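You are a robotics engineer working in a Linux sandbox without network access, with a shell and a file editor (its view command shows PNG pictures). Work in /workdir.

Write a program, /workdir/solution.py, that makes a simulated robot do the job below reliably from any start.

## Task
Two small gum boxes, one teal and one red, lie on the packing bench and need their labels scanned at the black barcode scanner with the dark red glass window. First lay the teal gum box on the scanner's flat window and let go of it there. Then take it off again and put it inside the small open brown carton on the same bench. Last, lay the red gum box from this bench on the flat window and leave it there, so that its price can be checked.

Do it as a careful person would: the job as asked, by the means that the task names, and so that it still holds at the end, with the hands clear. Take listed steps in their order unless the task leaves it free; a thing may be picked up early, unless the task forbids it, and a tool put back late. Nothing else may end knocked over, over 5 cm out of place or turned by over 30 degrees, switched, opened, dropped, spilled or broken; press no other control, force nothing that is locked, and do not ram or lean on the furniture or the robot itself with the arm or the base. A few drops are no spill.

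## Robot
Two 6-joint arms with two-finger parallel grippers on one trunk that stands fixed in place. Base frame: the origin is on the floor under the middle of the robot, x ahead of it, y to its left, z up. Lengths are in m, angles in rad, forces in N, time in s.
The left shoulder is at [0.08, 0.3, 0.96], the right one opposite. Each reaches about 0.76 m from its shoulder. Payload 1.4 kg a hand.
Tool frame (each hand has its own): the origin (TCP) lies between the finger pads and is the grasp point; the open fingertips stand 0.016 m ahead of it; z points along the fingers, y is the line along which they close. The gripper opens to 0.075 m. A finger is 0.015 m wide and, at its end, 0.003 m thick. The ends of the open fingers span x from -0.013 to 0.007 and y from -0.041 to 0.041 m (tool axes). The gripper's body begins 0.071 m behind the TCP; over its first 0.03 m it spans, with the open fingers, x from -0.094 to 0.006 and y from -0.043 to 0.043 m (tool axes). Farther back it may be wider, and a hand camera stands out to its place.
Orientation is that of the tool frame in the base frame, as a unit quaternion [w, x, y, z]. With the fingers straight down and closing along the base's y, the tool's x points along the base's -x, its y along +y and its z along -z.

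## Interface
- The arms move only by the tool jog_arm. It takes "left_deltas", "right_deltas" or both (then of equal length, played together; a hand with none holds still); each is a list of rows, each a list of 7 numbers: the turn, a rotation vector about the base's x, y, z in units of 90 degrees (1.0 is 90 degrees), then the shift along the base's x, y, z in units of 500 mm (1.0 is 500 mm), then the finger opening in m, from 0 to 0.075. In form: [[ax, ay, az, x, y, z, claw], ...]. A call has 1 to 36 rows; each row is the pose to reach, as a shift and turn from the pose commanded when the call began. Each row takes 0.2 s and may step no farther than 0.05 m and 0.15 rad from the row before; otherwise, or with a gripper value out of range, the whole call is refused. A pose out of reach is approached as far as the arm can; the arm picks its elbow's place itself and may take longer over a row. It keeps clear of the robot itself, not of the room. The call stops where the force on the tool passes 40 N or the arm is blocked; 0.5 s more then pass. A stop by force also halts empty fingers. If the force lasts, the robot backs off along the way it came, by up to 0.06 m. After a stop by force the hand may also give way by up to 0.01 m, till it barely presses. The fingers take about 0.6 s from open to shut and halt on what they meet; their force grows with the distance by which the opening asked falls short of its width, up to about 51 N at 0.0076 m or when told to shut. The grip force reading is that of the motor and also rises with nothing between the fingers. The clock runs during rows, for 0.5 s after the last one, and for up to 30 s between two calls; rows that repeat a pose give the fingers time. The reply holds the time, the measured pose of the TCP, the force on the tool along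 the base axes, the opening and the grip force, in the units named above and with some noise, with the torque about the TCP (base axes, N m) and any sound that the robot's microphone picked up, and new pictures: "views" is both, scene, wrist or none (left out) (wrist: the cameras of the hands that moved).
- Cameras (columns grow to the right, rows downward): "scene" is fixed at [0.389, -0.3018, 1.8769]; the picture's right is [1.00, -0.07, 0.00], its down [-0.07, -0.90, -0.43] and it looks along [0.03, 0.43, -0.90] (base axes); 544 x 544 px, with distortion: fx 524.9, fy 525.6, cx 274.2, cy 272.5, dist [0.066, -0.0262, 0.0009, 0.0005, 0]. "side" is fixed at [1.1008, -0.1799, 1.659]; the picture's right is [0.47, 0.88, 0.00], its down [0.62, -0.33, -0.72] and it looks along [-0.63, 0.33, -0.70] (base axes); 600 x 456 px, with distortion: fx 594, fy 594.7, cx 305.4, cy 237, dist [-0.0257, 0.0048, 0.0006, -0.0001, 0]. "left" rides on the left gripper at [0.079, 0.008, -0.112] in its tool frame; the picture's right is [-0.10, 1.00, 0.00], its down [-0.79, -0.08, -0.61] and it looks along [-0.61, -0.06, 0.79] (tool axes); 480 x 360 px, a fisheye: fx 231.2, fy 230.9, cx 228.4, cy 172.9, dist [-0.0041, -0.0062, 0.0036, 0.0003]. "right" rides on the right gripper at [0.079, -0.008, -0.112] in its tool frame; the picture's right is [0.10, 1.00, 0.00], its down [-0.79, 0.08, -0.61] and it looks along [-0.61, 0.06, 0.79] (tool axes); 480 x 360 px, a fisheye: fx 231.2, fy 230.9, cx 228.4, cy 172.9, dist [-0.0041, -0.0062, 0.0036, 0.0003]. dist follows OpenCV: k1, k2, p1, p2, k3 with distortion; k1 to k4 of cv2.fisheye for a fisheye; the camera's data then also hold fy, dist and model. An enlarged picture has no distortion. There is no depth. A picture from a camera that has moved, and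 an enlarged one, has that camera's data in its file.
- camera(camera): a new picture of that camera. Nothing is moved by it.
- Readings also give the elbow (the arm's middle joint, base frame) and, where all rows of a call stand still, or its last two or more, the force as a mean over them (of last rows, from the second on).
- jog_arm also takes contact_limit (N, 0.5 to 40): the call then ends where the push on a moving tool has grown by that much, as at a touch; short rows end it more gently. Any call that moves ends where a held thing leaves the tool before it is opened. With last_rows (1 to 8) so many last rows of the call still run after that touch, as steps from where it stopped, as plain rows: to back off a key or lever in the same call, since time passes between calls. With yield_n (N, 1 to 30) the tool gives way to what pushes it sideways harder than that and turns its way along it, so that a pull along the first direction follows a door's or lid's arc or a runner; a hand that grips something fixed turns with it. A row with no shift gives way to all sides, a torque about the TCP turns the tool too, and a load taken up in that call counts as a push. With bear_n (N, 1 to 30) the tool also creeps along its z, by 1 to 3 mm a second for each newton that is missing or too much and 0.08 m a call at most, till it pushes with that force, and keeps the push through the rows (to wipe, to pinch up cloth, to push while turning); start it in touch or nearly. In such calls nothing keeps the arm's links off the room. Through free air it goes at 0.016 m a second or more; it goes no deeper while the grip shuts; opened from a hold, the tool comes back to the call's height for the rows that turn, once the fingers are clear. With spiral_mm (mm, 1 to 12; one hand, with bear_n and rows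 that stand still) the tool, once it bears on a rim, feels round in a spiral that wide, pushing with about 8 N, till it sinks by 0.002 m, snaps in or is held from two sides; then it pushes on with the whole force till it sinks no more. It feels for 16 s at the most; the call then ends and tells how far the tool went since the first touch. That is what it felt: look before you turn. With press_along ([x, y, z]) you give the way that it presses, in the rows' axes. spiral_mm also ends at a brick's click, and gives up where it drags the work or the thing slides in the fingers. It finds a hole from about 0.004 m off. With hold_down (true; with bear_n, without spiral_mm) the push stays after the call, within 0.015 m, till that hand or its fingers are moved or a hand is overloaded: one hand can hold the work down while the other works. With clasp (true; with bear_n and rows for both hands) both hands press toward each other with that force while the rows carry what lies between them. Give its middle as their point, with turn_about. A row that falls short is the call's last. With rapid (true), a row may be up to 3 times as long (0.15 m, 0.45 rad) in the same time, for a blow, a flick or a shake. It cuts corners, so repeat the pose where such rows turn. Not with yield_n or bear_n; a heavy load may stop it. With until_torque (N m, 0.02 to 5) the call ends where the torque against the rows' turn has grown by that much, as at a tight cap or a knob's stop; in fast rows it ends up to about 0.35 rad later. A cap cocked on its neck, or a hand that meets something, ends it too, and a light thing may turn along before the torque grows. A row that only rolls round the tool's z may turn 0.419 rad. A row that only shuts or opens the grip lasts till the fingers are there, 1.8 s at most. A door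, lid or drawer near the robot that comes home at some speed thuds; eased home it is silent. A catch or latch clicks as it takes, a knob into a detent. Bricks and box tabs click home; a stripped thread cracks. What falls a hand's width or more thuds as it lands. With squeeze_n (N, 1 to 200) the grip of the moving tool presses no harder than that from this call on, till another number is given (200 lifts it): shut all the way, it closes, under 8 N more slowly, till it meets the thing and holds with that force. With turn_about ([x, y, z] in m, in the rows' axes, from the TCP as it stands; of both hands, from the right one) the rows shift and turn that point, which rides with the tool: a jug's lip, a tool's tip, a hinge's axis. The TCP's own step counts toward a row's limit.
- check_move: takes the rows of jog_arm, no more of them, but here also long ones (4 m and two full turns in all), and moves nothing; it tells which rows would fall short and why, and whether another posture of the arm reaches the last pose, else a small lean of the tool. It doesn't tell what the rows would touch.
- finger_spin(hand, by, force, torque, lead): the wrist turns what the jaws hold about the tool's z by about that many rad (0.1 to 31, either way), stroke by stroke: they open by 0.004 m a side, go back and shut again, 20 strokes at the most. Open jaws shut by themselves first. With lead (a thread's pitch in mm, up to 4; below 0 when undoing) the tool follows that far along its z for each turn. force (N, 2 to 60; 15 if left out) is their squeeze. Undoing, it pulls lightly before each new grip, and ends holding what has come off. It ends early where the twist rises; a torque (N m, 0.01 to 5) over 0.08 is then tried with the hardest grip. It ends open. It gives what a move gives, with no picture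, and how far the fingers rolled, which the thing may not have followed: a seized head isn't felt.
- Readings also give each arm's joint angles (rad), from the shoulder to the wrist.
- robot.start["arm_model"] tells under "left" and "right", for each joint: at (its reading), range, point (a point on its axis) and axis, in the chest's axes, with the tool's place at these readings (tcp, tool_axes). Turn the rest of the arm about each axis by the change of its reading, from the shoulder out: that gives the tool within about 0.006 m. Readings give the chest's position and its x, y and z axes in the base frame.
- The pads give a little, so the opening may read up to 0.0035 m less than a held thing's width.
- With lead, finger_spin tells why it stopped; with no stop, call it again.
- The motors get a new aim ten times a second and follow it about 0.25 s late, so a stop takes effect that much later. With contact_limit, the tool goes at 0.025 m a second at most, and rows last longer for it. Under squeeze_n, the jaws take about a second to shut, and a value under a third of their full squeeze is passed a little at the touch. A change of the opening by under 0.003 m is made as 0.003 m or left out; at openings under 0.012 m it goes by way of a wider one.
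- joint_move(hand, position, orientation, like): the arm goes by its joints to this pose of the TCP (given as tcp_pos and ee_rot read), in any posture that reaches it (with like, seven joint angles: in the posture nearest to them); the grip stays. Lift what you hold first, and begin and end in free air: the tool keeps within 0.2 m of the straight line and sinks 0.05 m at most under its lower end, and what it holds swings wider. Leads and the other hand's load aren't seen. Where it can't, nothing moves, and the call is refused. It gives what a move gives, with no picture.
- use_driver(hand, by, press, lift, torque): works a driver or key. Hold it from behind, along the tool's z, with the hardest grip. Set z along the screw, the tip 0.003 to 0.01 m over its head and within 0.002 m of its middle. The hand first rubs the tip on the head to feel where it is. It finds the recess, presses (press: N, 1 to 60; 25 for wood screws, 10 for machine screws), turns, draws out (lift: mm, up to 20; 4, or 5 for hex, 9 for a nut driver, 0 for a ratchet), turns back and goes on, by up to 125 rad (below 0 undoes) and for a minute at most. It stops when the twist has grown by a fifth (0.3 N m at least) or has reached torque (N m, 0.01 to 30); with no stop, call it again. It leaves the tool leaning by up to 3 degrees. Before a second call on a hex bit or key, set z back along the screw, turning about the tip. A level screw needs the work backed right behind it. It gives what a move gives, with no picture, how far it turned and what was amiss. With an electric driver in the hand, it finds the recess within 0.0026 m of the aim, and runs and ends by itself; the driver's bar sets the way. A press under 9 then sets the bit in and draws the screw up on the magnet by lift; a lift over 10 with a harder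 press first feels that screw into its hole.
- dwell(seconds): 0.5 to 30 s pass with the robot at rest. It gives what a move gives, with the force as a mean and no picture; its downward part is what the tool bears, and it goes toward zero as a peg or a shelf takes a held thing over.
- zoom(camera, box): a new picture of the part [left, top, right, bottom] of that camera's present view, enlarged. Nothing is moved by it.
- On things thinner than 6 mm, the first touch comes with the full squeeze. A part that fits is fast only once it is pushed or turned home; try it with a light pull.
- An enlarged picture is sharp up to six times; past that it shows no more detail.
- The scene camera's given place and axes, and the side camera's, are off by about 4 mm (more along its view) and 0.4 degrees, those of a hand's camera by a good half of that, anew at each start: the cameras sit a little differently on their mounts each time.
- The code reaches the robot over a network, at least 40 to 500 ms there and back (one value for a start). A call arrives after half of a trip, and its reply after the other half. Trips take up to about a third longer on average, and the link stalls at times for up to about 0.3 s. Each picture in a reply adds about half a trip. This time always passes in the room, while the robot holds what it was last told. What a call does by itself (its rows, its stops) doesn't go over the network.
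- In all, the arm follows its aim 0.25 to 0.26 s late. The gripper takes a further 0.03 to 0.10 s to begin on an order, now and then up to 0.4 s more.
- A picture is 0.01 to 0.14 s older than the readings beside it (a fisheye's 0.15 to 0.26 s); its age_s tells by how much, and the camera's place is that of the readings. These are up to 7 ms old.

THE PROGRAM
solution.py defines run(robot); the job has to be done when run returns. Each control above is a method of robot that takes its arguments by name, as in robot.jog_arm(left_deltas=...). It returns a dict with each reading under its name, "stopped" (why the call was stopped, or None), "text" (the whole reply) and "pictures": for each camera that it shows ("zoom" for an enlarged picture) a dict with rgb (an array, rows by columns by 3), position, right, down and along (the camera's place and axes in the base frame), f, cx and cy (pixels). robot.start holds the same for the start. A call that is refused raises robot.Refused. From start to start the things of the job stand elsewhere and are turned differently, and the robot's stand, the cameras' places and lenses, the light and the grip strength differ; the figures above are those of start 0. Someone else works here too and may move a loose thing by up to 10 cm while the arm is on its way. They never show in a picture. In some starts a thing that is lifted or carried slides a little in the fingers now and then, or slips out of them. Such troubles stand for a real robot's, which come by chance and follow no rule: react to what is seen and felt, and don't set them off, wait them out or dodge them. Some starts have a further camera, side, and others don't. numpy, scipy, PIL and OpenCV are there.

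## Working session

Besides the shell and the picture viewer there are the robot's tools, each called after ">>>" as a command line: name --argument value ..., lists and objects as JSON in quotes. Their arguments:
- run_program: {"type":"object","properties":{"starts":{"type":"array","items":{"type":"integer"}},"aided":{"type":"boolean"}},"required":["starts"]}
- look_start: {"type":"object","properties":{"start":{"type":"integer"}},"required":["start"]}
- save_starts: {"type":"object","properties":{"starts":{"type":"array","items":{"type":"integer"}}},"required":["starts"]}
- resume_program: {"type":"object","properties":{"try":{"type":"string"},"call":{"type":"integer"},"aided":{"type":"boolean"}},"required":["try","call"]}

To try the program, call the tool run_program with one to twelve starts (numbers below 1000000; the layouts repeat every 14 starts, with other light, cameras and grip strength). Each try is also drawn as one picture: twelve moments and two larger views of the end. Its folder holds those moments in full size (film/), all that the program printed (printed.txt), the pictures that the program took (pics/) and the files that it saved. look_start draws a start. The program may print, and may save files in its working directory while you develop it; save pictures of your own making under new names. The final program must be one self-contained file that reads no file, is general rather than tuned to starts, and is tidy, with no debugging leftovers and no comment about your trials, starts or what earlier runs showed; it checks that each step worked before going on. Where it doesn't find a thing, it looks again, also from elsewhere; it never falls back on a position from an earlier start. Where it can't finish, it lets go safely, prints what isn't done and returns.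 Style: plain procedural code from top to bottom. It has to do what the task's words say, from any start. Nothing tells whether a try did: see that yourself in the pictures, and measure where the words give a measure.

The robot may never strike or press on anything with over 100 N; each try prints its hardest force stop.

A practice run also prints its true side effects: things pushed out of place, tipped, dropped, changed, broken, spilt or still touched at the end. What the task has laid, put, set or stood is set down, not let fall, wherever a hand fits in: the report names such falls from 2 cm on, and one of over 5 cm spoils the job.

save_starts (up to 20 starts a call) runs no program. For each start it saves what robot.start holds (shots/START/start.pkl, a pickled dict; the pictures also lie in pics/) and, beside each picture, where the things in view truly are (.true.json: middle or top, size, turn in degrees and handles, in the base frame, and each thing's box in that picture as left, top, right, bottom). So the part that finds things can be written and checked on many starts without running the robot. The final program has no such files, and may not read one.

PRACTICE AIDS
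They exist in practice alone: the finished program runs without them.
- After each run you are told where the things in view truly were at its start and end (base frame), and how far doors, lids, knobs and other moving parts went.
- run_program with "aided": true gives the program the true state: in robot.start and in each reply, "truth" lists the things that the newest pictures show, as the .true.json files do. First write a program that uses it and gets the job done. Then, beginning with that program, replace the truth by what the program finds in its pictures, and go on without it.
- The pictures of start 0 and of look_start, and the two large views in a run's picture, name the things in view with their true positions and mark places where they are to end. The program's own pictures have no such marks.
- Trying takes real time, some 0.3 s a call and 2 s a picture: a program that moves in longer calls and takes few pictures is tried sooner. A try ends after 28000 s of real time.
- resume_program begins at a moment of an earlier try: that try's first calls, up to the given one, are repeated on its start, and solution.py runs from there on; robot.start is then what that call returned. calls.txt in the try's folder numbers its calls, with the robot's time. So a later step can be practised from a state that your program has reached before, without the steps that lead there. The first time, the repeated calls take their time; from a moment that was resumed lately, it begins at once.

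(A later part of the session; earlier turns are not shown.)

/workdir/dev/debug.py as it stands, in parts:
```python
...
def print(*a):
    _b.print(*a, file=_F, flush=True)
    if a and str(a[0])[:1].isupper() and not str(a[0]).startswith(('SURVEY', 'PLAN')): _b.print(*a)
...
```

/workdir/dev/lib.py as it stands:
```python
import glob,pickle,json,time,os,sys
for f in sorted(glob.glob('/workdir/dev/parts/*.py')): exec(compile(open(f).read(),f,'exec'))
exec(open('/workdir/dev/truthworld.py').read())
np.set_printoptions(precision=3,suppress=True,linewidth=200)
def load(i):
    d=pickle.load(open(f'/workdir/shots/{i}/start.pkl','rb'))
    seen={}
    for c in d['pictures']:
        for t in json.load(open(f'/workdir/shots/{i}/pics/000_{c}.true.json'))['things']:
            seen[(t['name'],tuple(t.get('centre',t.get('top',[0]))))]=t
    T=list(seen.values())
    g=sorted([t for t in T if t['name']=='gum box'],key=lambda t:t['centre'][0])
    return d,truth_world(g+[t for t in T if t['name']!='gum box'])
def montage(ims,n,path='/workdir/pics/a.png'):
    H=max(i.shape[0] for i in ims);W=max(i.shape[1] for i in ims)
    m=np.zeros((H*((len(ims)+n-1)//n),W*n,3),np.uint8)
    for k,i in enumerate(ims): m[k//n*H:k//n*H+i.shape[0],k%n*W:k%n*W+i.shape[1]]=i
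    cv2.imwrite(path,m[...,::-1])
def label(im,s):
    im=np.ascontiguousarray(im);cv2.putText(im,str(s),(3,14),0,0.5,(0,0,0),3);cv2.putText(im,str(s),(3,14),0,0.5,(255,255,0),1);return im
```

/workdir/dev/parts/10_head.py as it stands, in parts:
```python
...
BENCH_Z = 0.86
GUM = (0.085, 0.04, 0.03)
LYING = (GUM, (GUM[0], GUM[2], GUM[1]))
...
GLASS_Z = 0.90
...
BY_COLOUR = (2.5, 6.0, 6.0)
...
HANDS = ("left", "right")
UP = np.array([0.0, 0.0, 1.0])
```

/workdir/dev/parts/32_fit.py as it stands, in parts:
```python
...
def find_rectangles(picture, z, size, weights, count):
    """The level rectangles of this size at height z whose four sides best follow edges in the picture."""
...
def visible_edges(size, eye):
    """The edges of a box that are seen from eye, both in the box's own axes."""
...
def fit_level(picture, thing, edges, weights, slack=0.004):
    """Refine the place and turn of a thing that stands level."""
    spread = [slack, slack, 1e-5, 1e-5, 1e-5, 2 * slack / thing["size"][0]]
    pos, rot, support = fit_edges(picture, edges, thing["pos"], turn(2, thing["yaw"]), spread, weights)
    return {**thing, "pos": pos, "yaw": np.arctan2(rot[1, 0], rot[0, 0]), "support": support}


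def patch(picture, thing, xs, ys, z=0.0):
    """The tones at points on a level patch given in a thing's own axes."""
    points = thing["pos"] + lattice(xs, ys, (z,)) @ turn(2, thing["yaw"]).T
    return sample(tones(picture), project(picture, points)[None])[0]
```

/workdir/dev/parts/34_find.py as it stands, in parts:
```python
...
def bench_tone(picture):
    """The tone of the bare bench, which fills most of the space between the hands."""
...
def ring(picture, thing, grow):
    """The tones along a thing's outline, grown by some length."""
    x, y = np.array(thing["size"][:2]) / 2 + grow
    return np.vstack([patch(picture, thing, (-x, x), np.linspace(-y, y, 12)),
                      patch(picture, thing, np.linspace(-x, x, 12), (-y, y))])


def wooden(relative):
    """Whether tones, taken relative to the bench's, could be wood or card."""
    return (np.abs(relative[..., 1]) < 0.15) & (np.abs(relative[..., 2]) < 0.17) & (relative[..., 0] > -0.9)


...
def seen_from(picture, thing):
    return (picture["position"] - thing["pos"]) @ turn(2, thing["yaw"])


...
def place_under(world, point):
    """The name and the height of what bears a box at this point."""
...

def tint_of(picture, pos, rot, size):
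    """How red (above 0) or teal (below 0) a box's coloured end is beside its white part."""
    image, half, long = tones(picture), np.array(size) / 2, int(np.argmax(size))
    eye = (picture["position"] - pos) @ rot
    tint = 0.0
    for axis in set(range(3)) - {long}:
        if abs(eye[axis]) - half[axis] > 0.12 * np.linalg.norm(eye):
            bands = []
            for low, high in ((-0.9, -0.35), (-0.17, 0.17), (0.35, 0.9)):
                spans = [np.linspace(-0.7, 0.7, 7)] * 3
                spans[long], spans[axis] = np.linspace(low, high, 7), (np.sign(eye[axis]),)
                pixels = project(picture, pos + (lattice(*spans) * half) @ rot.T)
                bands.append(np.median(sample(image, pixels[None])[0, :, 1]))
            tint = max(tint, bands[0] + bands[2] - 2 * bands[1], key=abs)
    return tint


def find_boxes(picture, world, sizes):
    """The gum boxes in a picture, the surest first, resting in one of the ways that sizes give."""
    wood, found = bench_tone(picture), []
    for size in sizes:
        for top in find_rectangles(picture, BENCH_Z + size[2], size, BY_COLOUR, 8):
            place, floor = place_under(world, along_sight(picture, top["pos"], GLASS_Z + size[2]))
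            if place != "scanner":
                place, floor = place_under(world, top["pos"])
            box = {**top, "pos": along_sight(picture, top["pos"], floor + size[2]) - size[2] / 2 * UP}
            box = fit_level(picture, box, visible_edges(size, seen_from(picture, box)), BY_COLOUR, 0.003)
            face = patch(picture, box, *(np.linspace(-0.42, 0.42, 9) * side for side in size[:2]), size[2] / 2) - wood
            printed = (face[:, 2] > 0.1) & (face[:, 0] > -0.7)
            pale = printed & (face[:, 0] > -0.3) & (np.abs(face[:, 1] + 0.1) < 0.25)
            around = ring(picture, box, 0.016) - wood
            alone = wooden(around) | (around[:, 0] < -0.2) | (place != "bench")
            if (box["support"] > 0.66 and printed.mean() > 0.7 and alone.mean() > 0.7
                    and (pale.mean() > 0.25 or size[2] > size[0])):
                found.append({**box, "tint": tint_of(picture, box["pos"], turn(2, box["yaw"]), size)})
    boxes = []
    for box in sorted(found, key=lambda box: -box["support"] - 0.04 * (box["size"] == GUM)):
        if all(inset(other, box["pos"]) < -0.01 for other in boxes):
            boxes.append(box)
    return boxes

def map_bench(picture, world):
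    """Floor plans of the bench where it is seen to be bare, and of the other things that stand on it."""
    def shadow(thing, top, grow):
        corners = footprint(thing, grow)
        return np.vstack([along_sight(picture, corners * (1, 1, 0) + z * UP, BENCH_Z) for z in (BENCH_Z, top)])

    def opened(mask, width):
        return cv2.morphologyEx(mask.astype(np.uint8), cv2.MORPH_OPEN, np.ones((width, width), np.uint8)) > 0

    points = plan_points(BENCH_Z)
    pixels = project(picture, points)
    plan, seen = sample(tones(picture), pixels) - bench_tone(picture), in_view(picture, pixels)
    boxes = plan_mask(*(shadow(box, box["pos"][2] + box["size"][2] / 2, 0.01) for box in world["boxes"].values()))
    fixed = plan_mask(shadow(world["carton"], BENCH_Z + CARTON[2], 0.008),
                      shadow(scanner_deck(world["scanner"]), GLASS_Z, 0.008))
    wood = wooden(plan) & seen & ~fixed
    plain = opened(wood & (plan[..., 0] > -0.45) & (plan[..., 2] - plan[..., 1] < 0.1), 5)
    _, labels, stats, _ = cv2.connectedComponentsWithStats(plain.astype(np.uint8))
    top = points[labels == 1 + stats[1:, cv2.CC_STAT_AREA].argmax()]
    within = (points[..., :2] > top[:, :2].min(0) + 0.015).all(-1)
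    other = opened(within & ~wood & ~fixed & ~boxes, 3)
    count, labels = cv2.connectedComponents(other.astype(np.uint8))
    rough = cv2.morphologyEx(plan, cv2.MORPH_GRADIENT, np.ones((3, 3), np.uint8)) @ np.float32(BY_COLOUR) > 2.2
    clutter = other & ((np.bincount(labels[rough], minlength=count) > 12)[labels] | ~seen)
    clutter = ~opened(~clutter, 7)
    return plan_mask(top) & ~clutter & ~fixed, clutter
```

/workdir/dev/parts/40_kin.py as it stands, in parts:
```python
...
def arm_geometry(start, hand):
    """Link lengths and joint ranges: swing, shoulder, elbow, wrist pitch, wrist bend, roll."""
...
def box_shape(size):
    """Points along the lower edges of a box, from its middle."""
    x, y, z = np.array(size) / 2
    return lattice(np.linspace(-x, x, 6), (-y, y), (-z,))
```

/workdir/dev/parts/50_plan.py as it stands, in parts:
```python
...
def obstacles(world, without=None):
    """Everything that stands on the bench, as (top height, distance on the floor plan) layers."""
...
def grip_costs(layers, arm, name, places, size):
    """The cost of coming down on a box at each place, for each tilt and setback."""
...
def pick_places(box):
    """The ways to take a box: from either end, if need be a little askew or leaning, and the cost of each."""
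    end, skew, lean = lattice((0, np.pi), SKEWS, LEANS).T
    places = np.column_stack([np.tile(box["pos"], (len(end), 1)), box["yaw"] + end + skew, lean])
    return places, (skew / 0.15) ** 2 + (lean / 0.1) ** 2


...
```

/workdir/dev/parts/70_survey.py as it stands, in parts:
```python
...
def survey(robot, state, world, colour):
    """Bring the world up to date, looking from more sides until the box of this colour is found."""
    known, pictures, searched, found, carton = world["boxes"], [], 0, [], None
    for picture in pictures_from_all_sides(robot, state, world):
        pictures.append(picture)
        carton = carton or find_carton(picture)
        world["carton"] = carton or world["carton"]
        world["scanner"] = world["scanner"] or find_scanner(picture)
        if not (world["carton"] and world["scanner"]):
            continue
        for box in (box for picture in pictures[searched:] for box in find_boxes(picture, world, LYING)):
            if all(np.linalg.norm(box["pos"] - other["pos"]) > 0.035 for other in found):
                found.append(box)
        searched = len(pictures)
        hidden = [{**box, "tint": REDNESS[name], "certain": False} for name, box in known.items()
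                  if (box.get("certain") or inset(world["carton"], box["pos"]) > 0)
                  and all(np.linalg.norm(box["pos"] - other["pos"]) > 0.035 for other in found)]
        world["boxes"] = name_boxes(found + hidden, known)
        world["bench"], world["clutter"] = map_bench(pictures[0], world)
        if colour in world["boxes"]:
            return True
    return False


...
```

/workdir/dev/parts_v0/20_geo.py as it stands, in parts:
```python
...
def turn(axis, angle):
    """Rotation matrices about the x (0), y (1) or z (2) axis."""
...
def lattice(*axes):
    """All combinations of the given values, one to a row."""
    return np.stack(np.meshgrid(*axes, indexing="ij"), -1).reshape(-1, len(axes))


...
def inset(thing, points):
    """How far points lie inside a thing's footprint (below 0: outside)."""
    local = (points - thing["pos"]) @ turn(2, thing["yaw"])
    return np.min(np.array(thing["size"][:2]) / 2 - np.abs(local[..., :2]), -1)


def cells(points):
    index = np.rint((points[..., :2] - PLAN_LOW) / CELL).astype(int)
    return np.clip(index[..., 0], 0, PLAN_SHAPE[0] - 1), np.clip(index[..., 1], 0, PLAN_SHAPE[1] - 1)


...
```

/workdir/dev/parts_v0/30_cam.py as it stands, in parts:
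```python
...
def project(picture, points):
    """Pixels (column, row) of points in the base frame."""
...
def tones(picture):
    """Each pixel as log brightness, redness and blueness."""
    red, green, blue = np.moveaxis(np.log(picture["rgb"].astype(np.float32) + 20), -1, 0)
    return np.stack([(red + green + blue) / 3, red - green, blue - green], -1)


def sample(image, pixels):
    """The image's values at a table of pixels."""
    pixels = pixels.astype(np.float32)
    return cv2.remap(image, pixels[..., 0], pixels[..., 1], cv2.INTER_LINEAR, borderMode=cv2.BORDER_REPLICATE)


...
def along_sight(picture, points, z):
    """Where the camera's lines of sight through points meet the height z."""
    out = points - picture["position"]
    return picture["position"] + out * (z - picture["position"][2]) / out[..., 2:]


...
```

```bash
cd /workdir; cat dev/vlog.py dev/summ.py dev/truthworld.py; ls runs; ls runs/010_start10; cat runs/010_start10/dbg.txt | cut -c1-220 | tail -60
```

```text
# vlog.py run_dir idx... : pictures from the log with the fits drawn in
exec(open('/workdir/dev/lib.py').read())
L=pickle.load(open(f'/workdir/runs/{sys.argv[1]}/log.pkl','rb'))
ims=[]
for i in map(int,sys.argv[2:]):
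    r=L[i];pic=r['pic'];k=1.5 if r['cam'] in HANDS else 1.2
    im=cv2.resize(pic['rgb'],None,fx=k,fy=k,interpolation=cv2.INTER_CUBIC)
    for tcp,thing,seen in r.get('looks',[]):
        e=carton_edges(seen_from(pic,thing)) if thing['size']==CARTON else visible_edges(thing['size'],seen_from(pic,thing))
        for pos,rot,col in ((thing['pos'],turn(2,thing['yaw']),(255,255,0)),(tcp+seen['slant']@(seen['pos']-tcp),seen['slant']@turn(2,seen['yaw']),(0,255,0))):
            for a,b in e:
                uv=(project(pic,pos+np.linspace(a,b,10)@rot.T)+0.5)*k-0.5
                cv2.polylines(im,[np.rint(uv*16).astype(np.int32)],False,col,1,cv2.LINE_AA,4)
    ims.append(label(im,f"{i} {r['cam']}"))
montage(ims,min(len(ims),2 if len(ims)<=4 else 3))
import sys,glob,re
for d in sorted(glob.glob(f'/workdir/runs/{sys.argv[1]}*'),key=lambda d:int(d.split('start')[-1])):
    T=open(d+'/dbg.txt').read().split('\n')
    plans=[re.sub(r'PLAN (\w)\w+ (\w)\w+ (\w)\w+->(\w)\w+ cost ([\d.]+).*',r'\1\2:\3\4(\5)',l) for l in T if l.startswith('PLAN')]
    sup=[float(re.search(r' s([\d.]+) ',l).group(1)) for l in T if 'LOOK' in l]
    F=max(max(abs(float(x)) for x in re.search(r'F \[([^\]]*)\]',l).group(1).split()) for l in T if ' F [' in l)
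    print(d.split('/')[-1],' '.join(plans),'| sup',' '.join(f'{s*100:.0f}' for s in sorted(sup)[:5]),'| Fmax',F)
def truth_world(things, teal_first=True):
    w={'boxes':{}}
    clutter=[]
    gums=[t for t in things if t['name']=='gum box']
    for c,t in zip(('teal','red'),gums):
        w['boxes'][c]={'pos':np.array(t['centre']),'yaw':np.radians(t['yaw']),'size':GUM}
    for t in things:
        if t['name']=='order carton': w['carton']={'pos':np.array([*t.get('centre',t.get('top'))[:2],0.91]),'yaw':np.radians(t['yaw']),'size':CARTON}
        if t['name']=='price checker window': w['scanner']={'pos':np.array(t['top']),'yaw':np.radians(t['yaw']+90),'size':GLASS}
    y=w['scanner']['pos'][1]
    o={'pos':np.zeros(3),'yaw':0.}
    w['clutter']=plan_mask(outline(o,(0.575,0.69),(y+0.11,y+0.5)),outline(o,(0.38,0.46),(y+0.39,y+0.6)))
    w['bench']=plan_mask(outline(o,(0.305,1.0),(y-0.435,y+0.9)))
    return w
002_start3
003_start3
004_start3
008_start3
009_start0
009_start1
009_start2
009_start4
009_start5
009_start6
010_start10
010_start11
010_start12
010_start13
010_start4
010_start7
010_start8
010_start9
calls.txt
dbg.txt
film
film.png
log.pkl
pics
printed.txt
solution.py
      t=50 l n=2 aim [743 211 926] err [-2 -2  4] z 929.9 rot [ 0.  0. -0.] F [ 0. -0.  1.] w 39.2 f 12
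      t=52 l n=2 aim [743 211 922] err [ 1 -3  6] z 927.9 rot [-0. -1. -0.] F [ 7. -2.  3.] w 39.2 f 12
      t=53 l n=2 aim [743 211 918] err [ 2 -3  9] z 927.0 rot [-0. -1. -0.] F [ 6. -2.  3.] w 39.2 f 12
      t=54 l n=2 aim [743 211 914] err [ 3 -3 12] z 925.8 rot [-0. -2. -0.] F [ 6. -2.  3.] w 39.2 f 12
      t=55 l n=2 aim [743 211 910] err [ 5 -3 16] z 925.6 rot [-0. -2. -0.] F [ 8. -2.  3.] w 39.2 f 12
      t=56 l n=2 aim [743 211 922] err [ 3 -3  5] z 926.5 rot [-0. -2. -0.] F [-4. -0. -1.] w 39.2 f 12
   LOWER True
      t=58 l n=3 aim [743 211 922] err [ 1 -2  3] z 924.4 rot [-0. -1. -0.] F [ 0. -1.  0.] w 75.0 f 0
      t=60 l n=6 aim [739 208 981] err [  0   1 -12] z 969.2 rot [ 0.  1. -0.] F [ 6. -0. -0.] w 75.0 f 0
      t=62 l n=4 aim [714 208 981] err [  1   3 -11] z 970.2 rot [ 0.  1. -0.] F [ 8. -1. -1.] w 75.0 f 0
   LOOK #3 [770 204 923] -1 h0.03 s0.97 t0.00 slant [-0.8 -3.1  0. ] shift [ 7 -4  7] -1  truth gum [765 209 915] 178/0 | ord [ 514 -131  863] -16/0 | gum [548 124 875] 6/0 | ord [ 514 -131  910] -16/0
   PUT True
      t=64 l n=3 aim [ 714  208 1010] err [  0   3 -12] z 998.2 rot [ 0.  1. -0.] F [-2.  1. -3.] w 75.0 f 0
      t=69 l n=22 aim [ 260  460 1040] err [ 3  3 -1] z 1039.3 rot [0. 0. 0.] F [3. 2. 2.] w 75.0 f 0
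SURVEY #4 True 
   scanner: [762 187 900] 3 h0.15 s0.81 t0.00 
   carton: [ 500 -126  960] 164 h0.1 s0.91 t0.00 
   teal: [755 209 915] -0 h0.03 s0.92 t-0.39 
   red: [537 127 875] 8 h0.03 s0.84 t0.51 
   truth gum [765 209 915] 178/0 | ord [ 514 -131  863] -16/0 | gum [548 124 875] 6/0 | ord [ 514 -131  910] -16/0
The teal box lies on the scanner.
PLAN teal left scanner->bench cost 6.5 s 0.024 pick -0/61 lean 0 put [360  60 875] -90/48
      t=84 l n=22 aim [714 201 981] err [-2  3  4] z 985.0 rot [ 0.  0. -0.] F [-5.  2.  1.] w 75.0 f 0
   LOOK #5 [768 205 922] -1 h0.03 s0.98 t-0.30 slant [-1.3 -2.7 -0. ] shift [5 4 7] -0  truth gum [765 209 915] 178/0 | ord [ 514 -131  863] -16/0 | gum [548 124 875] 6/0 | ord [ 514 -131  910] -16/0
      t=86 l n=3 aim [719 206 988] err [-1 -2  3] z 990.4 rot [0. 0. 0.] F [ 2. -1.  1.] w 75.0 f 0
   LOOK #6 [768 208 923] -0 h0.03 s0.98 t-0.29 slant [-1.4 -3.   0. ] shift [0 3 1] 0  truth gum [765 209 915] 178/0 | ord [ 514 -131  863] -16/0 | gum [548 124 875] 6/0 | ord [ 514 -131  910] -16/0
      t=88 l n=2 aim [719 209 989] err [ 0 -2  0] z 988.2 rot [0. 0. 0.] F [ 2. -1.  0.] w 75.0 f 0
      t=90 l n=4 aim [744 209 989] err [-2 -1  7] z 995.4 rot [-0. -1.  0.] F [-13.   2.  -2.] w 75.0 f 0
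      t=92 l n=7 aim [744 209 929] err [-1  0  6] z 934.6 rot [ 0. -1.  0.] F [ 5. -2.  0.] w 75.0 f 0
      t=93 l n=2 aim [745 209 923] err [-1 -1  9] z 932.0 rot [ 0. -1.  0.] F [ 7. -2.  1.] w 75.0 f 0
      t=94 l n=2 aim [745 210 919] err [ 0 -2 11] z 930.2 rot [ 0. -1.  0.] F [-0. -0.  2.] w 75.0 f 0
      t=99 l n=3 aim [745 210 919] err [ 0 -1  7] z 925.7 rot [ 0. -1.  0.] F [ 2. -1.  1.] w 39.2 f 12
      t=101 l n=7 aim [744 209 989] err [ -3   0 -23] z 965.7 rot [0. 3. 0.] F [ 1. -0. -4.] w 39.2 f 12
   PICK True
The left hand stopped: stopped in row 13 (left hand): the held thing left the tool; the commanded pose is now the measured one
      t=106 l n=21 aim [536 103 964] err [0 0 0] z 964.0 rot [0. 0. 0.] F [0. 1. 0.] w 8.4 f 0 TEXT t: 105.5 / left_tcp_pos: [0.5357, 0.1029, 0.964] / left_ee_rot: [0.366, 0.455, 0.796, -0.159] / left_ft_force: [0.2, 0.7
   PUT False
      t=107 l n=4 aim [ 536  103 1010] err [ 0  0 -6] z 1003.8 rot [ 0.  1. -0.] F [-1.  1. -2.] w 0.0 f 8
      t=112 l n=21 aim [ 260  460 1040] err [ 4 -1  0] z 1040.0 rot [-0. -0. -1.] F [5. 2. 3.] w 75.0 f 0
      t=121 l n=14 aim [ 330  160 1040] err [-2  1  0] z 1040.4 rot [ 0.  0. -0.] F [-2.  2. -1.] w 75.0 f 0
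      t=125 l n=14 aim [ 260  460 1040] err [ 3  0 -2] z 1038.3 rot [ 0.  0. -0.] F [ 2.  0. -0.] w 75.0 f 0
      t=130 r n=14 aim [ 330 -160 1040] err [-2 -3  0] z 1040.1 rot [-0.  1. -1.] F [-3. -1. -2.] w 75.0 f 0
      t=134 r n=14 aim [ 260 -460 1040] err [ 2 -2 -1] z 1038.9 rot [-0.  1.  1.] F [ 3. -1.  2.] w 75.0 f 0
      t=140 l n=16 aim [ 460  150 1040] err [-4  2  2] z 1042.3 rot [-0. -0. -0.] F [-2.  2. -2.] w 75.0 f 0
      t=145 l n=16 aim [ 260  460 1040] err [4 0 0] z 1039.9 rot [ 0. -0. -0.] F [3. 1. 1.] w 75.0 f 0
      t=151 r n=16 aim [ 460 -150 1040] err [-3 -3  1] z 1041.4 rot [-0.  0. -0.] F [-10.  -3.  -6.] w 75.0 f 0
      t=155 r n=16 aim [ 260 -460 1040] err [ 2 -4  0] z 1040.0 rot [-0.  1.  1.] F [ 4. -5.  3.] w 75.0 f 0
      t=161 l n=16 aim [ 560  220 1060] err [-2  2  5] z 1064.7 rot [ 0. -0. -0.] F [ 5. -0.  2.] w 75.0 f 0
      t=166 l n=16 aim [ 260  460 1040] err [ 3  0 -1] z 1039.1 rot [0. 0. 0.] F [4. 2. 3.] w 75.0 f 0
      t=171 r n=16 aim [ 560 -220 1060] err [-1 -2  1] z 1061.0 rot [-0.  0. -0.] F [ 4. -1.  3.] w 75.0 f 0
      t=176 r n=16 aim [ 260 -460 1040] err [ 2 -3 -1] z 1038.8 rot [-0.  1.  0.] F [ 2. -0.  1.] w 75.0 f 0
SURVEY #14 True 
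   scanner: [762 187 900] 3 h0.15 s0.81 t0.00 
   carton: [ 500 -127  960] 163 h0.1 s0.91 t0.00 
   teal: [ 732 -304  880] 74 h0.04 s0.66 t-0.26 
   red: [537 128 875] 8 h0.03 s0.85 t0.52 
   truth gum [630 176 880] 152/90 | ord [ 514 -131  863] -16/0 | gum [547 125 875] 7/0 | ord [ 514 -131  910] -16/0
PLAN None
Neither hand can take the teal box to the carton.
Not done: teal box to the carton, red box to the scanner
```

```bash
cd /workdir; cat > dev/t13.py <<'E'
exec(open('/workdir/dev/lib.py').read())
L=pickle.load(open('/workdir/runs/010_start10/log.pkl','rb'))
ims=[]
for i in range(7,len(L)):
    r=L[i];pic=r['pic']
    uv=project(pic,np.array([.630,.176,.88]))
    print(i,r['cam'],uv)
    w=50 if r['cam'] not in HANDS else 80
    M=np.array([[200/w,0,200-uv[0]*200/w],[0,200/w,200-uv[1]*200/w]])
    ims.append(label(cv2.warpAffine(pic['rgb'],M,(400,400),flags=cv2.INTER_CUBIC),f"{i} {r['cam']}"))
montage(ims,4)
E
python3 dev/t13.py
```

```text
7 scene [329.616 181.81 ]
8 side [410.115 267.839]
9 left [320.422 187.884]
10 right [274.332 238.564]
11 left [291.773 119.859]
12 right [327.342 179.465]
13 left [193.532  38.205]
14 right [431.417 107.396]
```

View /workdir/pics/a.png

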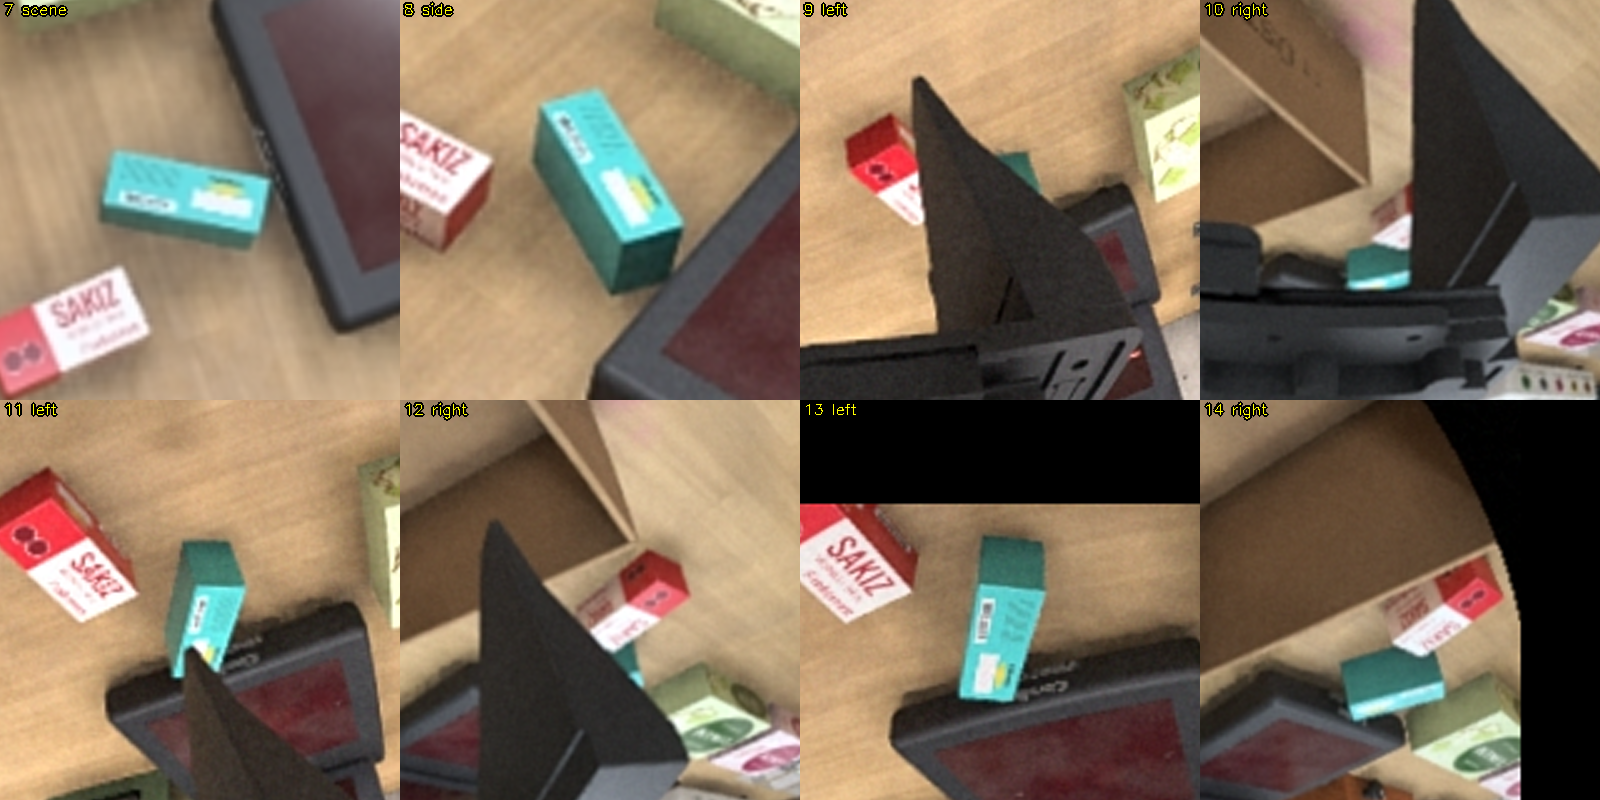

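```bash
cd /workdir; cat dev/t7.py; cat > dev/t14.py <<'E'
exec(open('/workdir/dev/lib.py').read())
rows={}
for i in range(0,80):
    d,w=load(i)
    for cam in ('scene','side'):
        if cam not in d['pictures']: continue
        pic=d['pictures'][cam]; wood=bench_tone(pic)
        for box in w['boxes'].values():
            b=fit_level(pic,box,visible_edges(GUM,seen_from(pic,box)),BY_COLOUR,0.008)
            if b['support']<0.7: continue
            t=tint_of(pic,b['pos'],turn(2,b['yaw']),GUM)
            ends=[np.median(patch(pic,b,s*np.linspace(0.018,0.038,7),np.linspace(-.015,.015,7),.015),0)-wood for s in (-1,1)]
            mid=np.median(patch(pic,b,np.linspace(-0.005,0.005,7),np.linspace(-.015,.015,7),.015),0)-wood
            e=max(ends,key=lambda e:abs(e[1]-mid[1]))
            rows.setdefault((cam,'red' if t>0 else 'teal'),[]).append([*wood,*e,*mid,t])
for k,v in rows.items():
    print(k,len(v)); print(np.percentile(v,[0,5,25,50,75,95,100],axis=0))
E
python3 dev/t14.py
```

```text
exec(open('/workdir/dev/lib.py').read())
ims=[]
for i in range(int(sys.argv[1]),int(sys.argv[2])):
    d,w=load(i);p=d['pictures'][sys.argv[3]];t0=time.time()
    W={'scanner':find_scanner(p),'carton':find_carton(p)}
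    if not W['scanner'] or not W['carton']: print(i,'MISSING',[k for k in W if W[k] is None]);W={k:W[k] or w[k] for k in W}
    bs=find_boxes(p,W,LYING)
    s=f"{i} "
    bad=np.linalg.norm((W['carton']['pos']-w['carton']['pos'])[:2])>0.02 or abs(wrap(W['carton']['yaw']-w['carton']['yaw'],np.pi))>0.05
    if bad: s+='CARTON '
    for b in bs:
        n=[c for c,t in w['boxes'].items() if np.linalg.norm(t['pos']-b['pos'])<0.022]
        s+=f"| {n[0] if n else 'FALSE'+str(b['pos'])} {b['support']:.2f} {b['tint']:.2f} {'' if b['size']==GUM else 'SIDE'}"
    print(s)
    W['boxes']=dict(enumerate(bs))
    bench,cl=map_bench(p,W)
    im=sample(p['rgb'],project(p,plan_points(0.86))).copy()
    im[bench]=im[bench]*0.6+np.array([0,100,0]);im[cl]=im[cl]*0.4+np.array([150,0,150])
    ims.append(label(im[110:290,90:340][::-1,::-1],i))
montage(ims,7,f'/workdir/pics/b{sys.argv[1]}.png')
('scene', 'teal') 77
[[ 4.967  0.009 -0.344 -0.092 -0.833  0.119  0.187 -0.256  0.179 -0.618]
 [ 5.067  0.128 -0.311 -0.071 -0.804  0.138  0.22  -0.252  0.199 -0.586]
 [ 5.165  0.155 -0.277 -0.011 -0.778  0.156  0.317 -0.237  0.232 -0.521]
 [ 5.212  0.169 -0.253  0.034 -0.709  0.172  0.355 -0.224  0.246 -0.467]
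 [ 5.239  0.2   -0.232  0.13  -0.473  0.195  0.396 -0.197  0.262 -0.305]
 [ 5.393  0.224 -0.198  0.333 -0.185  0.259  0.453 -0.164  0.289 -0.006]
 [ 5.426  0.251 -0.175  0.411 -0.168  0.295  0.489 -0.124  0.304 -0.002]]
('scene', 'red') 80
[[ 4.967  0.009 -0.344 -0.807 -0.208  0.208 -0.775 -0.229  0.183  0.03 ]
 [ 5.072  0.129 -0.309 -0.529 -0.139  0.233  0.182 -0.185  0.204  0.1  ]
 [ 5.174  0.156 -0.276 -0.303  0.263  0.257  0.288 -0.157  0.224  0.42 ]
 [ 5.217  0.169 -0.252 -0.194  0.555  0.283  0.34  -0.127  0.235  0.686]
 [ 5.239  0.196 -0.231 -0.033  0.74   0.304  0.384 -0.099  0.248  0.874]
 [ 5.392  0.224 -0.198  0.286  0.942  0.343  0.443 -0.043  0.274  1.055]
 [ 5.426  0.251 -0.175  0.465  1.052  0.401  0.497  0.006  0.299  1.253]]
('side', 'red') 87
[[ 4.992 -0.003 -0.374 -1.06  -0.651  0.159 -0.072 -0.267  0.196  0.04 ]
 [ 5.027  0.148 -0.33  -0.737 -0.275  0.25   0.138 -0.213  0.222  0.267]
 [ 5.11   0.169 -0.307 -0.445  0.666  0.319  0.289 -0.158  0.249  0.789]
 [ 5.18   0.186 -0.288 -0.384  0.868  0.369  0.348 -0.132  0.265  1.02 ]
 [ 5.247  0.21  -0.261 -0.276  1.016  0.395  0.398 -0.086  0.278  1.1  ]
 [ 5.323  0.229 -0.218  0.33   1.167  0.445  0.47  -0.012  0.3    1.251]
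 [ 5.345  0.256 -0.168  0.485  1.196  0.482  0.549  0.005  0.31   1.353]]
('side', 'teal') 69
[[ 5.01  -0.003 -0.374 -0.055 -0.849  0.132  0.222 -0.283  0.171 -0.639]
 [ 5.05   0.139 -0.332 -0.031 -0.824  0.155  0.252 -0.261  0.213 -0.575]
 [ 5.128  0.173 -0.305  0.017 -0.786  0.169  0.325 -0.246  0.259 -0.506]
 [ 5.195  0.187 -0.286  0.063 -0.722  0.18   0.372 -0.231  0.28  -0.469]
 [ 5.256  0.209 -0.262  0.169 -0.592  0.204  0.407 -0.209  0.288 -0.365]
 [ 5.317  0.229 -0.215  0.354 -0.315  0.263  0.489 -0.177  0.312 -0.133]
 [ 5.345  0.256 -0.168  0.42  -0.209  0.281  0.563 -0.165  0.33  -0.055]]
```

```bash
cd /workdir; cat dev/t11.py; cp -r dev/parts dev/parts_v1; python3 - <<'E'
import re
p='/workdir/dev/parts/34_find.py'; s=open(p).read()
a=s.index('def tint_of'); b=s.index('def map_bench')
s=s[:a]+'''def tint_of(picture, pos, rot, size):
    """How red (above 0) or teal (below 0) the strongest colour on a box's faces is."""
    image, half, eye = tones(picture), np.array(size) / 2, (picture["position"] - pos) @ rot
    tints = [0.0]
    for axis in np.flatnonzero(np.abs(eye) - half > 0.15 * np.linalg.norm(eye)):
        spans = [np.linspace(-0.75, 0.75, 9)] * 3
        spans[axis] = (np.sign(eye[axis]),)
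        pixels = project(picture, pos + (lattice(*spans) * half) @ rot.T)
        tints.extend(np.percentile(sample(image, pixels[None])[0, :, 1], (20, 80)))
    return max(tints, key=abs)


def find_boxes(picture, world):
    """The gum boxes that lie level in a picture, the surest first."""
    wood, found = bench_tone(picture), []
    for size in LYING:
        for top in find_rectangles(picture, BENCH_Z + size[2], size, BY_COLOUR, 8):
            place, floor = place_under(world, along_sight(picture, top["pos"], GLASS_Z + size[2]))
            if place != "scanner":
                place, floor = place_under(world, top["pos"])
            box = {**top, "pos": along_sight(picture, top["pos"], floor + size[2]) - size[2] / 2 * UP}
            box = fit_level(picture, box, visible_edges(size, seen_from(picture, box)), BY_COLOUR, 0.003)
            face = patch(picture, box, *(np.linspace(-0.42, 0.42, 9) * side for side in size[:2]), size[2] / 2) - wood
            printed = (face[:, 2] > 0.1) & (face[:, 0] > -0.8)
            pale = printed & (face[:, 0] > -0.3) & (np.abs(face[:, 1] + 0.1) < 0.25)
            vivid = printed & (np.abs(face[:, 1]) > 0.45)
            around = ring(picture, box, 0.016) - wood
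            alone = wooden(around) | (around[:, 0] < -0.2) | (place != "bench")
            if (box["support"] > 0.66 and printed.mean() > 0.7 and alone.mean() > 0.7
                    and (pale.mean() > 0.25 or vivid.mean() > 0.5)):
                found.append({**box, "tint": tint_of(picture, box["pos"], turn(2, box["yaw"]), size)})
    boxes = []
    for box in sorted(found, key=lambda box: -box["support"] - 0.04 * (box["size"] == GUM)):
        if all(inset(other, box["pos"]) < -0.01 for other in boxes):
            boxes.append(box)
    return boxes


'''+s[b:]
open(p,'w').write(s)
p='/workdir/dev/parts/70_survey.py'; s=open(p).read()
s=s.replace('find_boxes(picture, world, LYING)','find_boxes(picture, world)'); open(p,'w').write(s)
p='/workdir/dev/t7.py'; s=open(p).read()
s=s.replace('find_boxes(p,W,LYING)','find_boxes(p,W)'); open(p,'w').write(s)
E
nproc
for a in 0 20 40 60; do python3 dev/t7.py $a $((a+20)) scene > /tmp/o$a.txt & done; wait; cat /tmp/o0.txt /tmp/o20.txt /tmp/o40.txt /tmp/o60.txt | paste - - | cut -c1-200
```

```text
exec(open('/workdir/dev/lib.py').read())
# which pick variants make a randomly moved box graspable at all
rng=np.random.default_rng(int(sys.argv[1]))
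LEAN=0.0
def tool_rotation(yaw,tilt): return turn(2,yaw)@turn(0,LEAN)@turn(1,np.pi-np.asarray(tilt))
res=[]
for lay in range(14):
    d,w0=load(lay);arms={h:arm_geometry(d,h) for h in HANDS}
    for c in ('teal','red'):
      for k in range(12):
        w={**w0,'boxes':dict(w0['boxes'])}
        if c=='red': del w['boxes']['teal']
        b=dict(w['boxes'][c])
        if k:
            a=rng.uniform(0,6.28);b['pos']=b['pos']+rng.uniform(.04,.1)*heading(a);b['yaw']+=rng.uniform(-.6,.6)
        w['boxes'][c]=b;layers=obstacles(w,c)
        i,j=cells(b['pos']+box_shape(GUM)@turn(2,-b['yaw']))
        if min(dd[i,j].min() for _,dd in layers)<0.01 or not w['bench'][i,j].all() or inset(w['carton'],b['pos'])>0: continue
        row={}
        for lean in (0,-8,8,-15,15):
            LEAN=np.radians(lean)
            for skew in (0,-8,8,-16,16):
                here=np.array([[*b['pos'],b['yaw']+h+np.radians(skew)] for h in (0,np.pi)])
                row[lean,skew]=min(grip_costs(layers,arms[h],here,GUM,WIDE_OPEN,0.06)[:,:,:(1 if skew else 3)].min() for h in HANDS)
        f=lambda L,S:min(v for (l,s),v in row.items() if abs(l)<=L and abs(s)<=S)
        r=[f(0,0),f(0,8),f(0,16),f(8,0),f(15,0),f(8,8),f(15,16)];res.append(r)
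        if r[0]>4: print(lay,c,k,b['pos'],round(np.degrees(b['yaw'])),np.round(r,1))
res=np.array(res);print(len(res),np.isinf(res).sum(0),(res>4).sum(0))
2
0 | teal 0.90 -0.44 | red 0.89 0.95 	1 | teal 0.91 -0.30 | red 0.87 0.60 
2 | red 0.89 0.80 | teal 0.88 -0.42 	3 | teal 0.91 -0.44 | red 0.81 0.18 
4 | red 0.86 0.63 | teal 0.83 0.08 	5 | teal 0.93 -0.42 | red 0.84 0.69 
6 | teal 0.89 -0.54 	7 | red 0.82 0.88 | teal 0.80 -0.46 
8 | teal 0.91 -0.48 | red 0.88 1.01 	9 | teal 0.88 -0.46 | red 0.77 0.21 
10 | teal 0.92 -0.47 | red 0.83 0.49 	11 | red 0.85 0.86 | teal 0.84 -0.17 | FALSE[ 0.921 -0.392  0.875] 0.75 -0.30 
12 | red 0.93 0.85 | teal 0.89 -0.18 	13 | red 0.92 0.89 | teal 0.84 -0.30 
14 | teal 0.91 -0.47 | red 0.86 0.51 	15 | teal 0.88 -0.43 | red 0.80 0.09 
16 | teal 0.87 -0.48 | red 0.87 0.90 	17 | teal 0.91 -0.44 | red 0.85 0.44 
18 | red 0.86 0.62 | teal 0.82 0.04 	19 | teal 0.90 -0.46 | red 0.84 0.79 
20 | teal 0.93 -0.45 	21 | teal 0.84 -0.52 | red 0.83 0.45 
22 | red 0.93 1.17 | teal 0.80 -0.44 	23 | teal 0.83 -0.26 | red 0.77 0.31 
24 | teal 0.91 -0.39 | red 0.78 0.21 	25 | teal 0.92 -0.27 | red 0.90 0.67 
26 | teal 0.93 -0.35 | red 0.90 0.73 	27 | red 0.85 0.46 | teal 0.84 -0.05 
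28 | teal 0.90 -0.40 | red 0.82 0.47 	29 | red 0.83 0.71 | teal 0.80 -0.02 
30 | red 0.90 0.96 | teal 0.87 -0.49 	31 | teal 0.93 -0.34 | red 0.83 0.76 
32 | red 0.81 0.49 | teal 0.76 -0.11 	33 | teal 0.93 -0.52 | red 0.85 0.74 
34 | teal 0.91 -0.47 | red 0.71 0.83 	35 | teal 0.86 -0.38 | red 0.82 0.84 | FALSE[ 0.923 -0.365  0.875] 0.77 -0.26 
36 | red 0.92 1.10 | teal 0.82 -0.48 	37 | red 0.87 0.63 | teal 0.85 -0.44 
38 | teal 0.90 -0.38 | red 0.76 0.18 	39 | red 0.84 0.80 | teal 0.82 -0.12 
40 | red 0.88 0.64 | teal 0.86 -0.06 	41 CARTON | teal 0.92 -0.43 | red 0.84 0.50 
42 | red 0.92 0.89 | teal 0.89 -0.46 	43 | teal 0.88 -0.42 | red 0.84 0.74 
44 | red 0.91 0.89 | teal 0.90 -0.52 	45 | teal 0.92 -0.43 | red 0.85 0.46 
46 | teal 0.88 -0.26 | red 0.79 0.01 	47 | teal 0.92 -0.49 | red 0.86 0.92 
48 | teal 0.94 -0.48 | red 0.71 0.98 SIDE	49 | teal 0.85 -0.52 | red 0.84 0.77 
50 | teal 0.93 -0.42 | red 0.90 0.69 	51 | red 0.90 0.78 | teal 0.79 -0.14 
52 | red 0.90 0.69 | teal 0.86 -0.59 	53 | red 0.91 0.68 | teal 0.91 -0.23 
54 | teal 0.90 -0.53 | red 0.89 1.08 	55 | red 0.94 0.85 | teal 0.88 -0.17 | FALSE[ 0.904 -0.357  0.875] 0.78 -0.26 
56 | red 0.92 0.83 | teal 0.86 -0.41 	57 | teal 0.88 -0.45 | red 0.77 0.09 
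58 | red 0.92 0.90 | teal 0.89 -0.45 	59 | teal 0.89 -0.35 | red 0.80 0.68 
60 | teal 0.89 -0.13 | red 0.82 0.43 	61 | teal 0.93 -0.46 | red 0.84 0.66 
62 | teal 0.94 -0.48 | red 0.73 0.95 SIDE	63 | red 0.89 0.78 | teal 0.85 -0.51 
64 | red 0.91 0.92 | teal 0.91 -0.39 	65 | red 0.85 0.71 | teal 0.81 -0.47 | FALSE[ 0.563 -0.297  0.875] 0.67 -0.01 
66 | teal 0.92 -0.66 | red 0.81 0.71 	67 | red 0.77 0.63 | teal 0.69 -0.09 
68 | red 0.94 0.85 | teal 0.89 -0.11 	69 | red 0.91 0.76 | teal 0.79 -0.02 
70 | teal 0.83 -0.21 | red 0.81 0.47 	71 | red 0.90 0.85 | teal 0.79 -0.13 | FALSE[ 0.924 -0.195  0.875] 0.78 -0.32 
72 | teal 0.91 -0.45 | red 0.87 0.98 	73 | teal 0.86 -0.27 | red 0.83 0.54 
74 | red 0.86 0.61 | teal 0.77 -0.11 	75 | teal 0.94 -0.50 | red 0.81 0.63 
76 | teal 0.89 -0.45 	77 | teal 0.90 -0.49 | red 0.84 0.01 
78 | red 0.94 1.05 | teal 0.79 -0.38 	79 | teal 0.87 -0.49 | red 0.79 0.12 
```

```bash
cd /workdir; cat > dev/t11.py <<'E'
exec(open('/workdir/dev/lib.py').read())
# share of random resting poses (as after a fall) that no hand can grip
rng=np.random.default_rng(int(sys.argv[1]))
held_shape0=held_shape
def held_shape(*a): return None
res=[]
for lay in range(14):
    d,w0=load(lay);arms={h:arm_geometry(d,h) for h in HANDS}
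    n=0
    while n<15:
        w={**w0,'boxes':dict(w0['boxes'])}
        b=dict(w['boxes']['teal']); b['size']=LYING[int(rng.random()<0.3)]
        b['pos']=np.array([rng.uniform(.34,.68),w['scanner']['pos'][1]+rng.uniform(-.3,.1),.86+b['size'][2]/2]);b['yaw']=rng.uniform(0,6.28)
        w['boxes']['teal']=b;layers=obstacles(w,'teal')
        i,j=cells(b['pos']+box_shape(b['size'])@turn(2,-b['yaw']))
        room=[dd[i,j].min() for _,dd in layers]
        if min(room)<0.001 or not w['bench'][i,j].all() or inset(w['carton'],b['pos'])>0: continue
        n+=1
        picks,extra=pick_places(b)
        c=min((grip_costs(layers,arms[h],'bench',picks,b['size'])+extra[:,None,None]).min() for h in HANDS)
        res.append(c)
        if c>8: print(lay,b['pos'],round(np.degrees(b['yaw'])),np.round(room,3),round(c,1))
res=np.array(res);print(len(res),np.isinf(res).sum(0),(res>8).sum(0),(res>4).sum(0))
E
time python3 dev/t11.py 0
```

```text
0 [0.65  0.228 0.875] 262 [0.004 0.124 0.157 0.12  0.07 ] 19.8
0 [0.524 0.105 0.875] 152 [0.138 0.268 0.023 0.212 0.02 ] 9.7
0 [0.643 0.076 0.875] 224 [0.066 0.276 0.009 0.096 0.112] 10.7
0 [0.611 0.077 0.875] 19 [0.084 0.288 0.008 0.131 0.076] inf
1 [0.588 0.356 0.88 ] 348 [0.04  0.023 0.332 0.141 0.196] 17.2
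1 [ 0.622 -0.011  0.875] 131 [0.163 0.36  0.032 0.129 0.06 ] 12.3
3 [0.596 0.351 0.875] 171 [0.032 0.021 0.284 0.133 0.124] 9.7
4 [ 0.677 -0.109  0.875] 299 [0.047 0.26  0.145 0.072 0.088] 18.0
5 [ 0.617 -0.028  0.875] 27 [0.082 0.288 0.102 0.123 0.04 ] inf
6 [0.675 0.156 0.875] 303 [0.004 0.192 0.124 0.067 0.155] 17.7
6 [0.644 0.053 0.875] 54 [0.087 0.296 0.018 0.102 0.212] 9.7
8 [0.63  0.245 0.875] 99 [0.028 0.104 0.193 0.133 0.146] 10.2
9 [ 0.412 -0.063  0.875] 45 [0.184 0.345 0.004 0.332 0.059] 8.8
10 [0.527 0.002 0.875] 164 [0.133 0.281 0.025 0.212 0.071] 8.9
10 [0.615 0.248 0.88 ] 271 [0.04  0.004 0.26  0.139 0.058] 9.6
10 [ 0.627 -0.113  0.875] 240 [0.159 0.364 0.004 0.128 0.184] inf
10 [0.64  0.105 0.875] 254 [0.009 0.144 0.132 0.128 0.029] inf
10 [0.626 0.087 0.875] 31 [0.012 0.172 0.111 0.114 0.017] 8.1
11 [0.477 0.082 0.875] 242 [0.168 0.192 0.109 0.273 0.009] 10.4
12 [ 0.66 -0.02  0.88] 277 [0.107 0.32  0.04  0.112 0.196] 17.3
13 [0.662 0.01  0.875] 272 [0.03  0.244 0.13  0.1   0.187] 13.0
13 [0.606 0.039 0.88 ] 38 [0.048 0.22  0.082 0.132 0.153] 8.7
210 4 22 51
real	0m9.785s
user	0m9.626s
sys	0m0.356s
```

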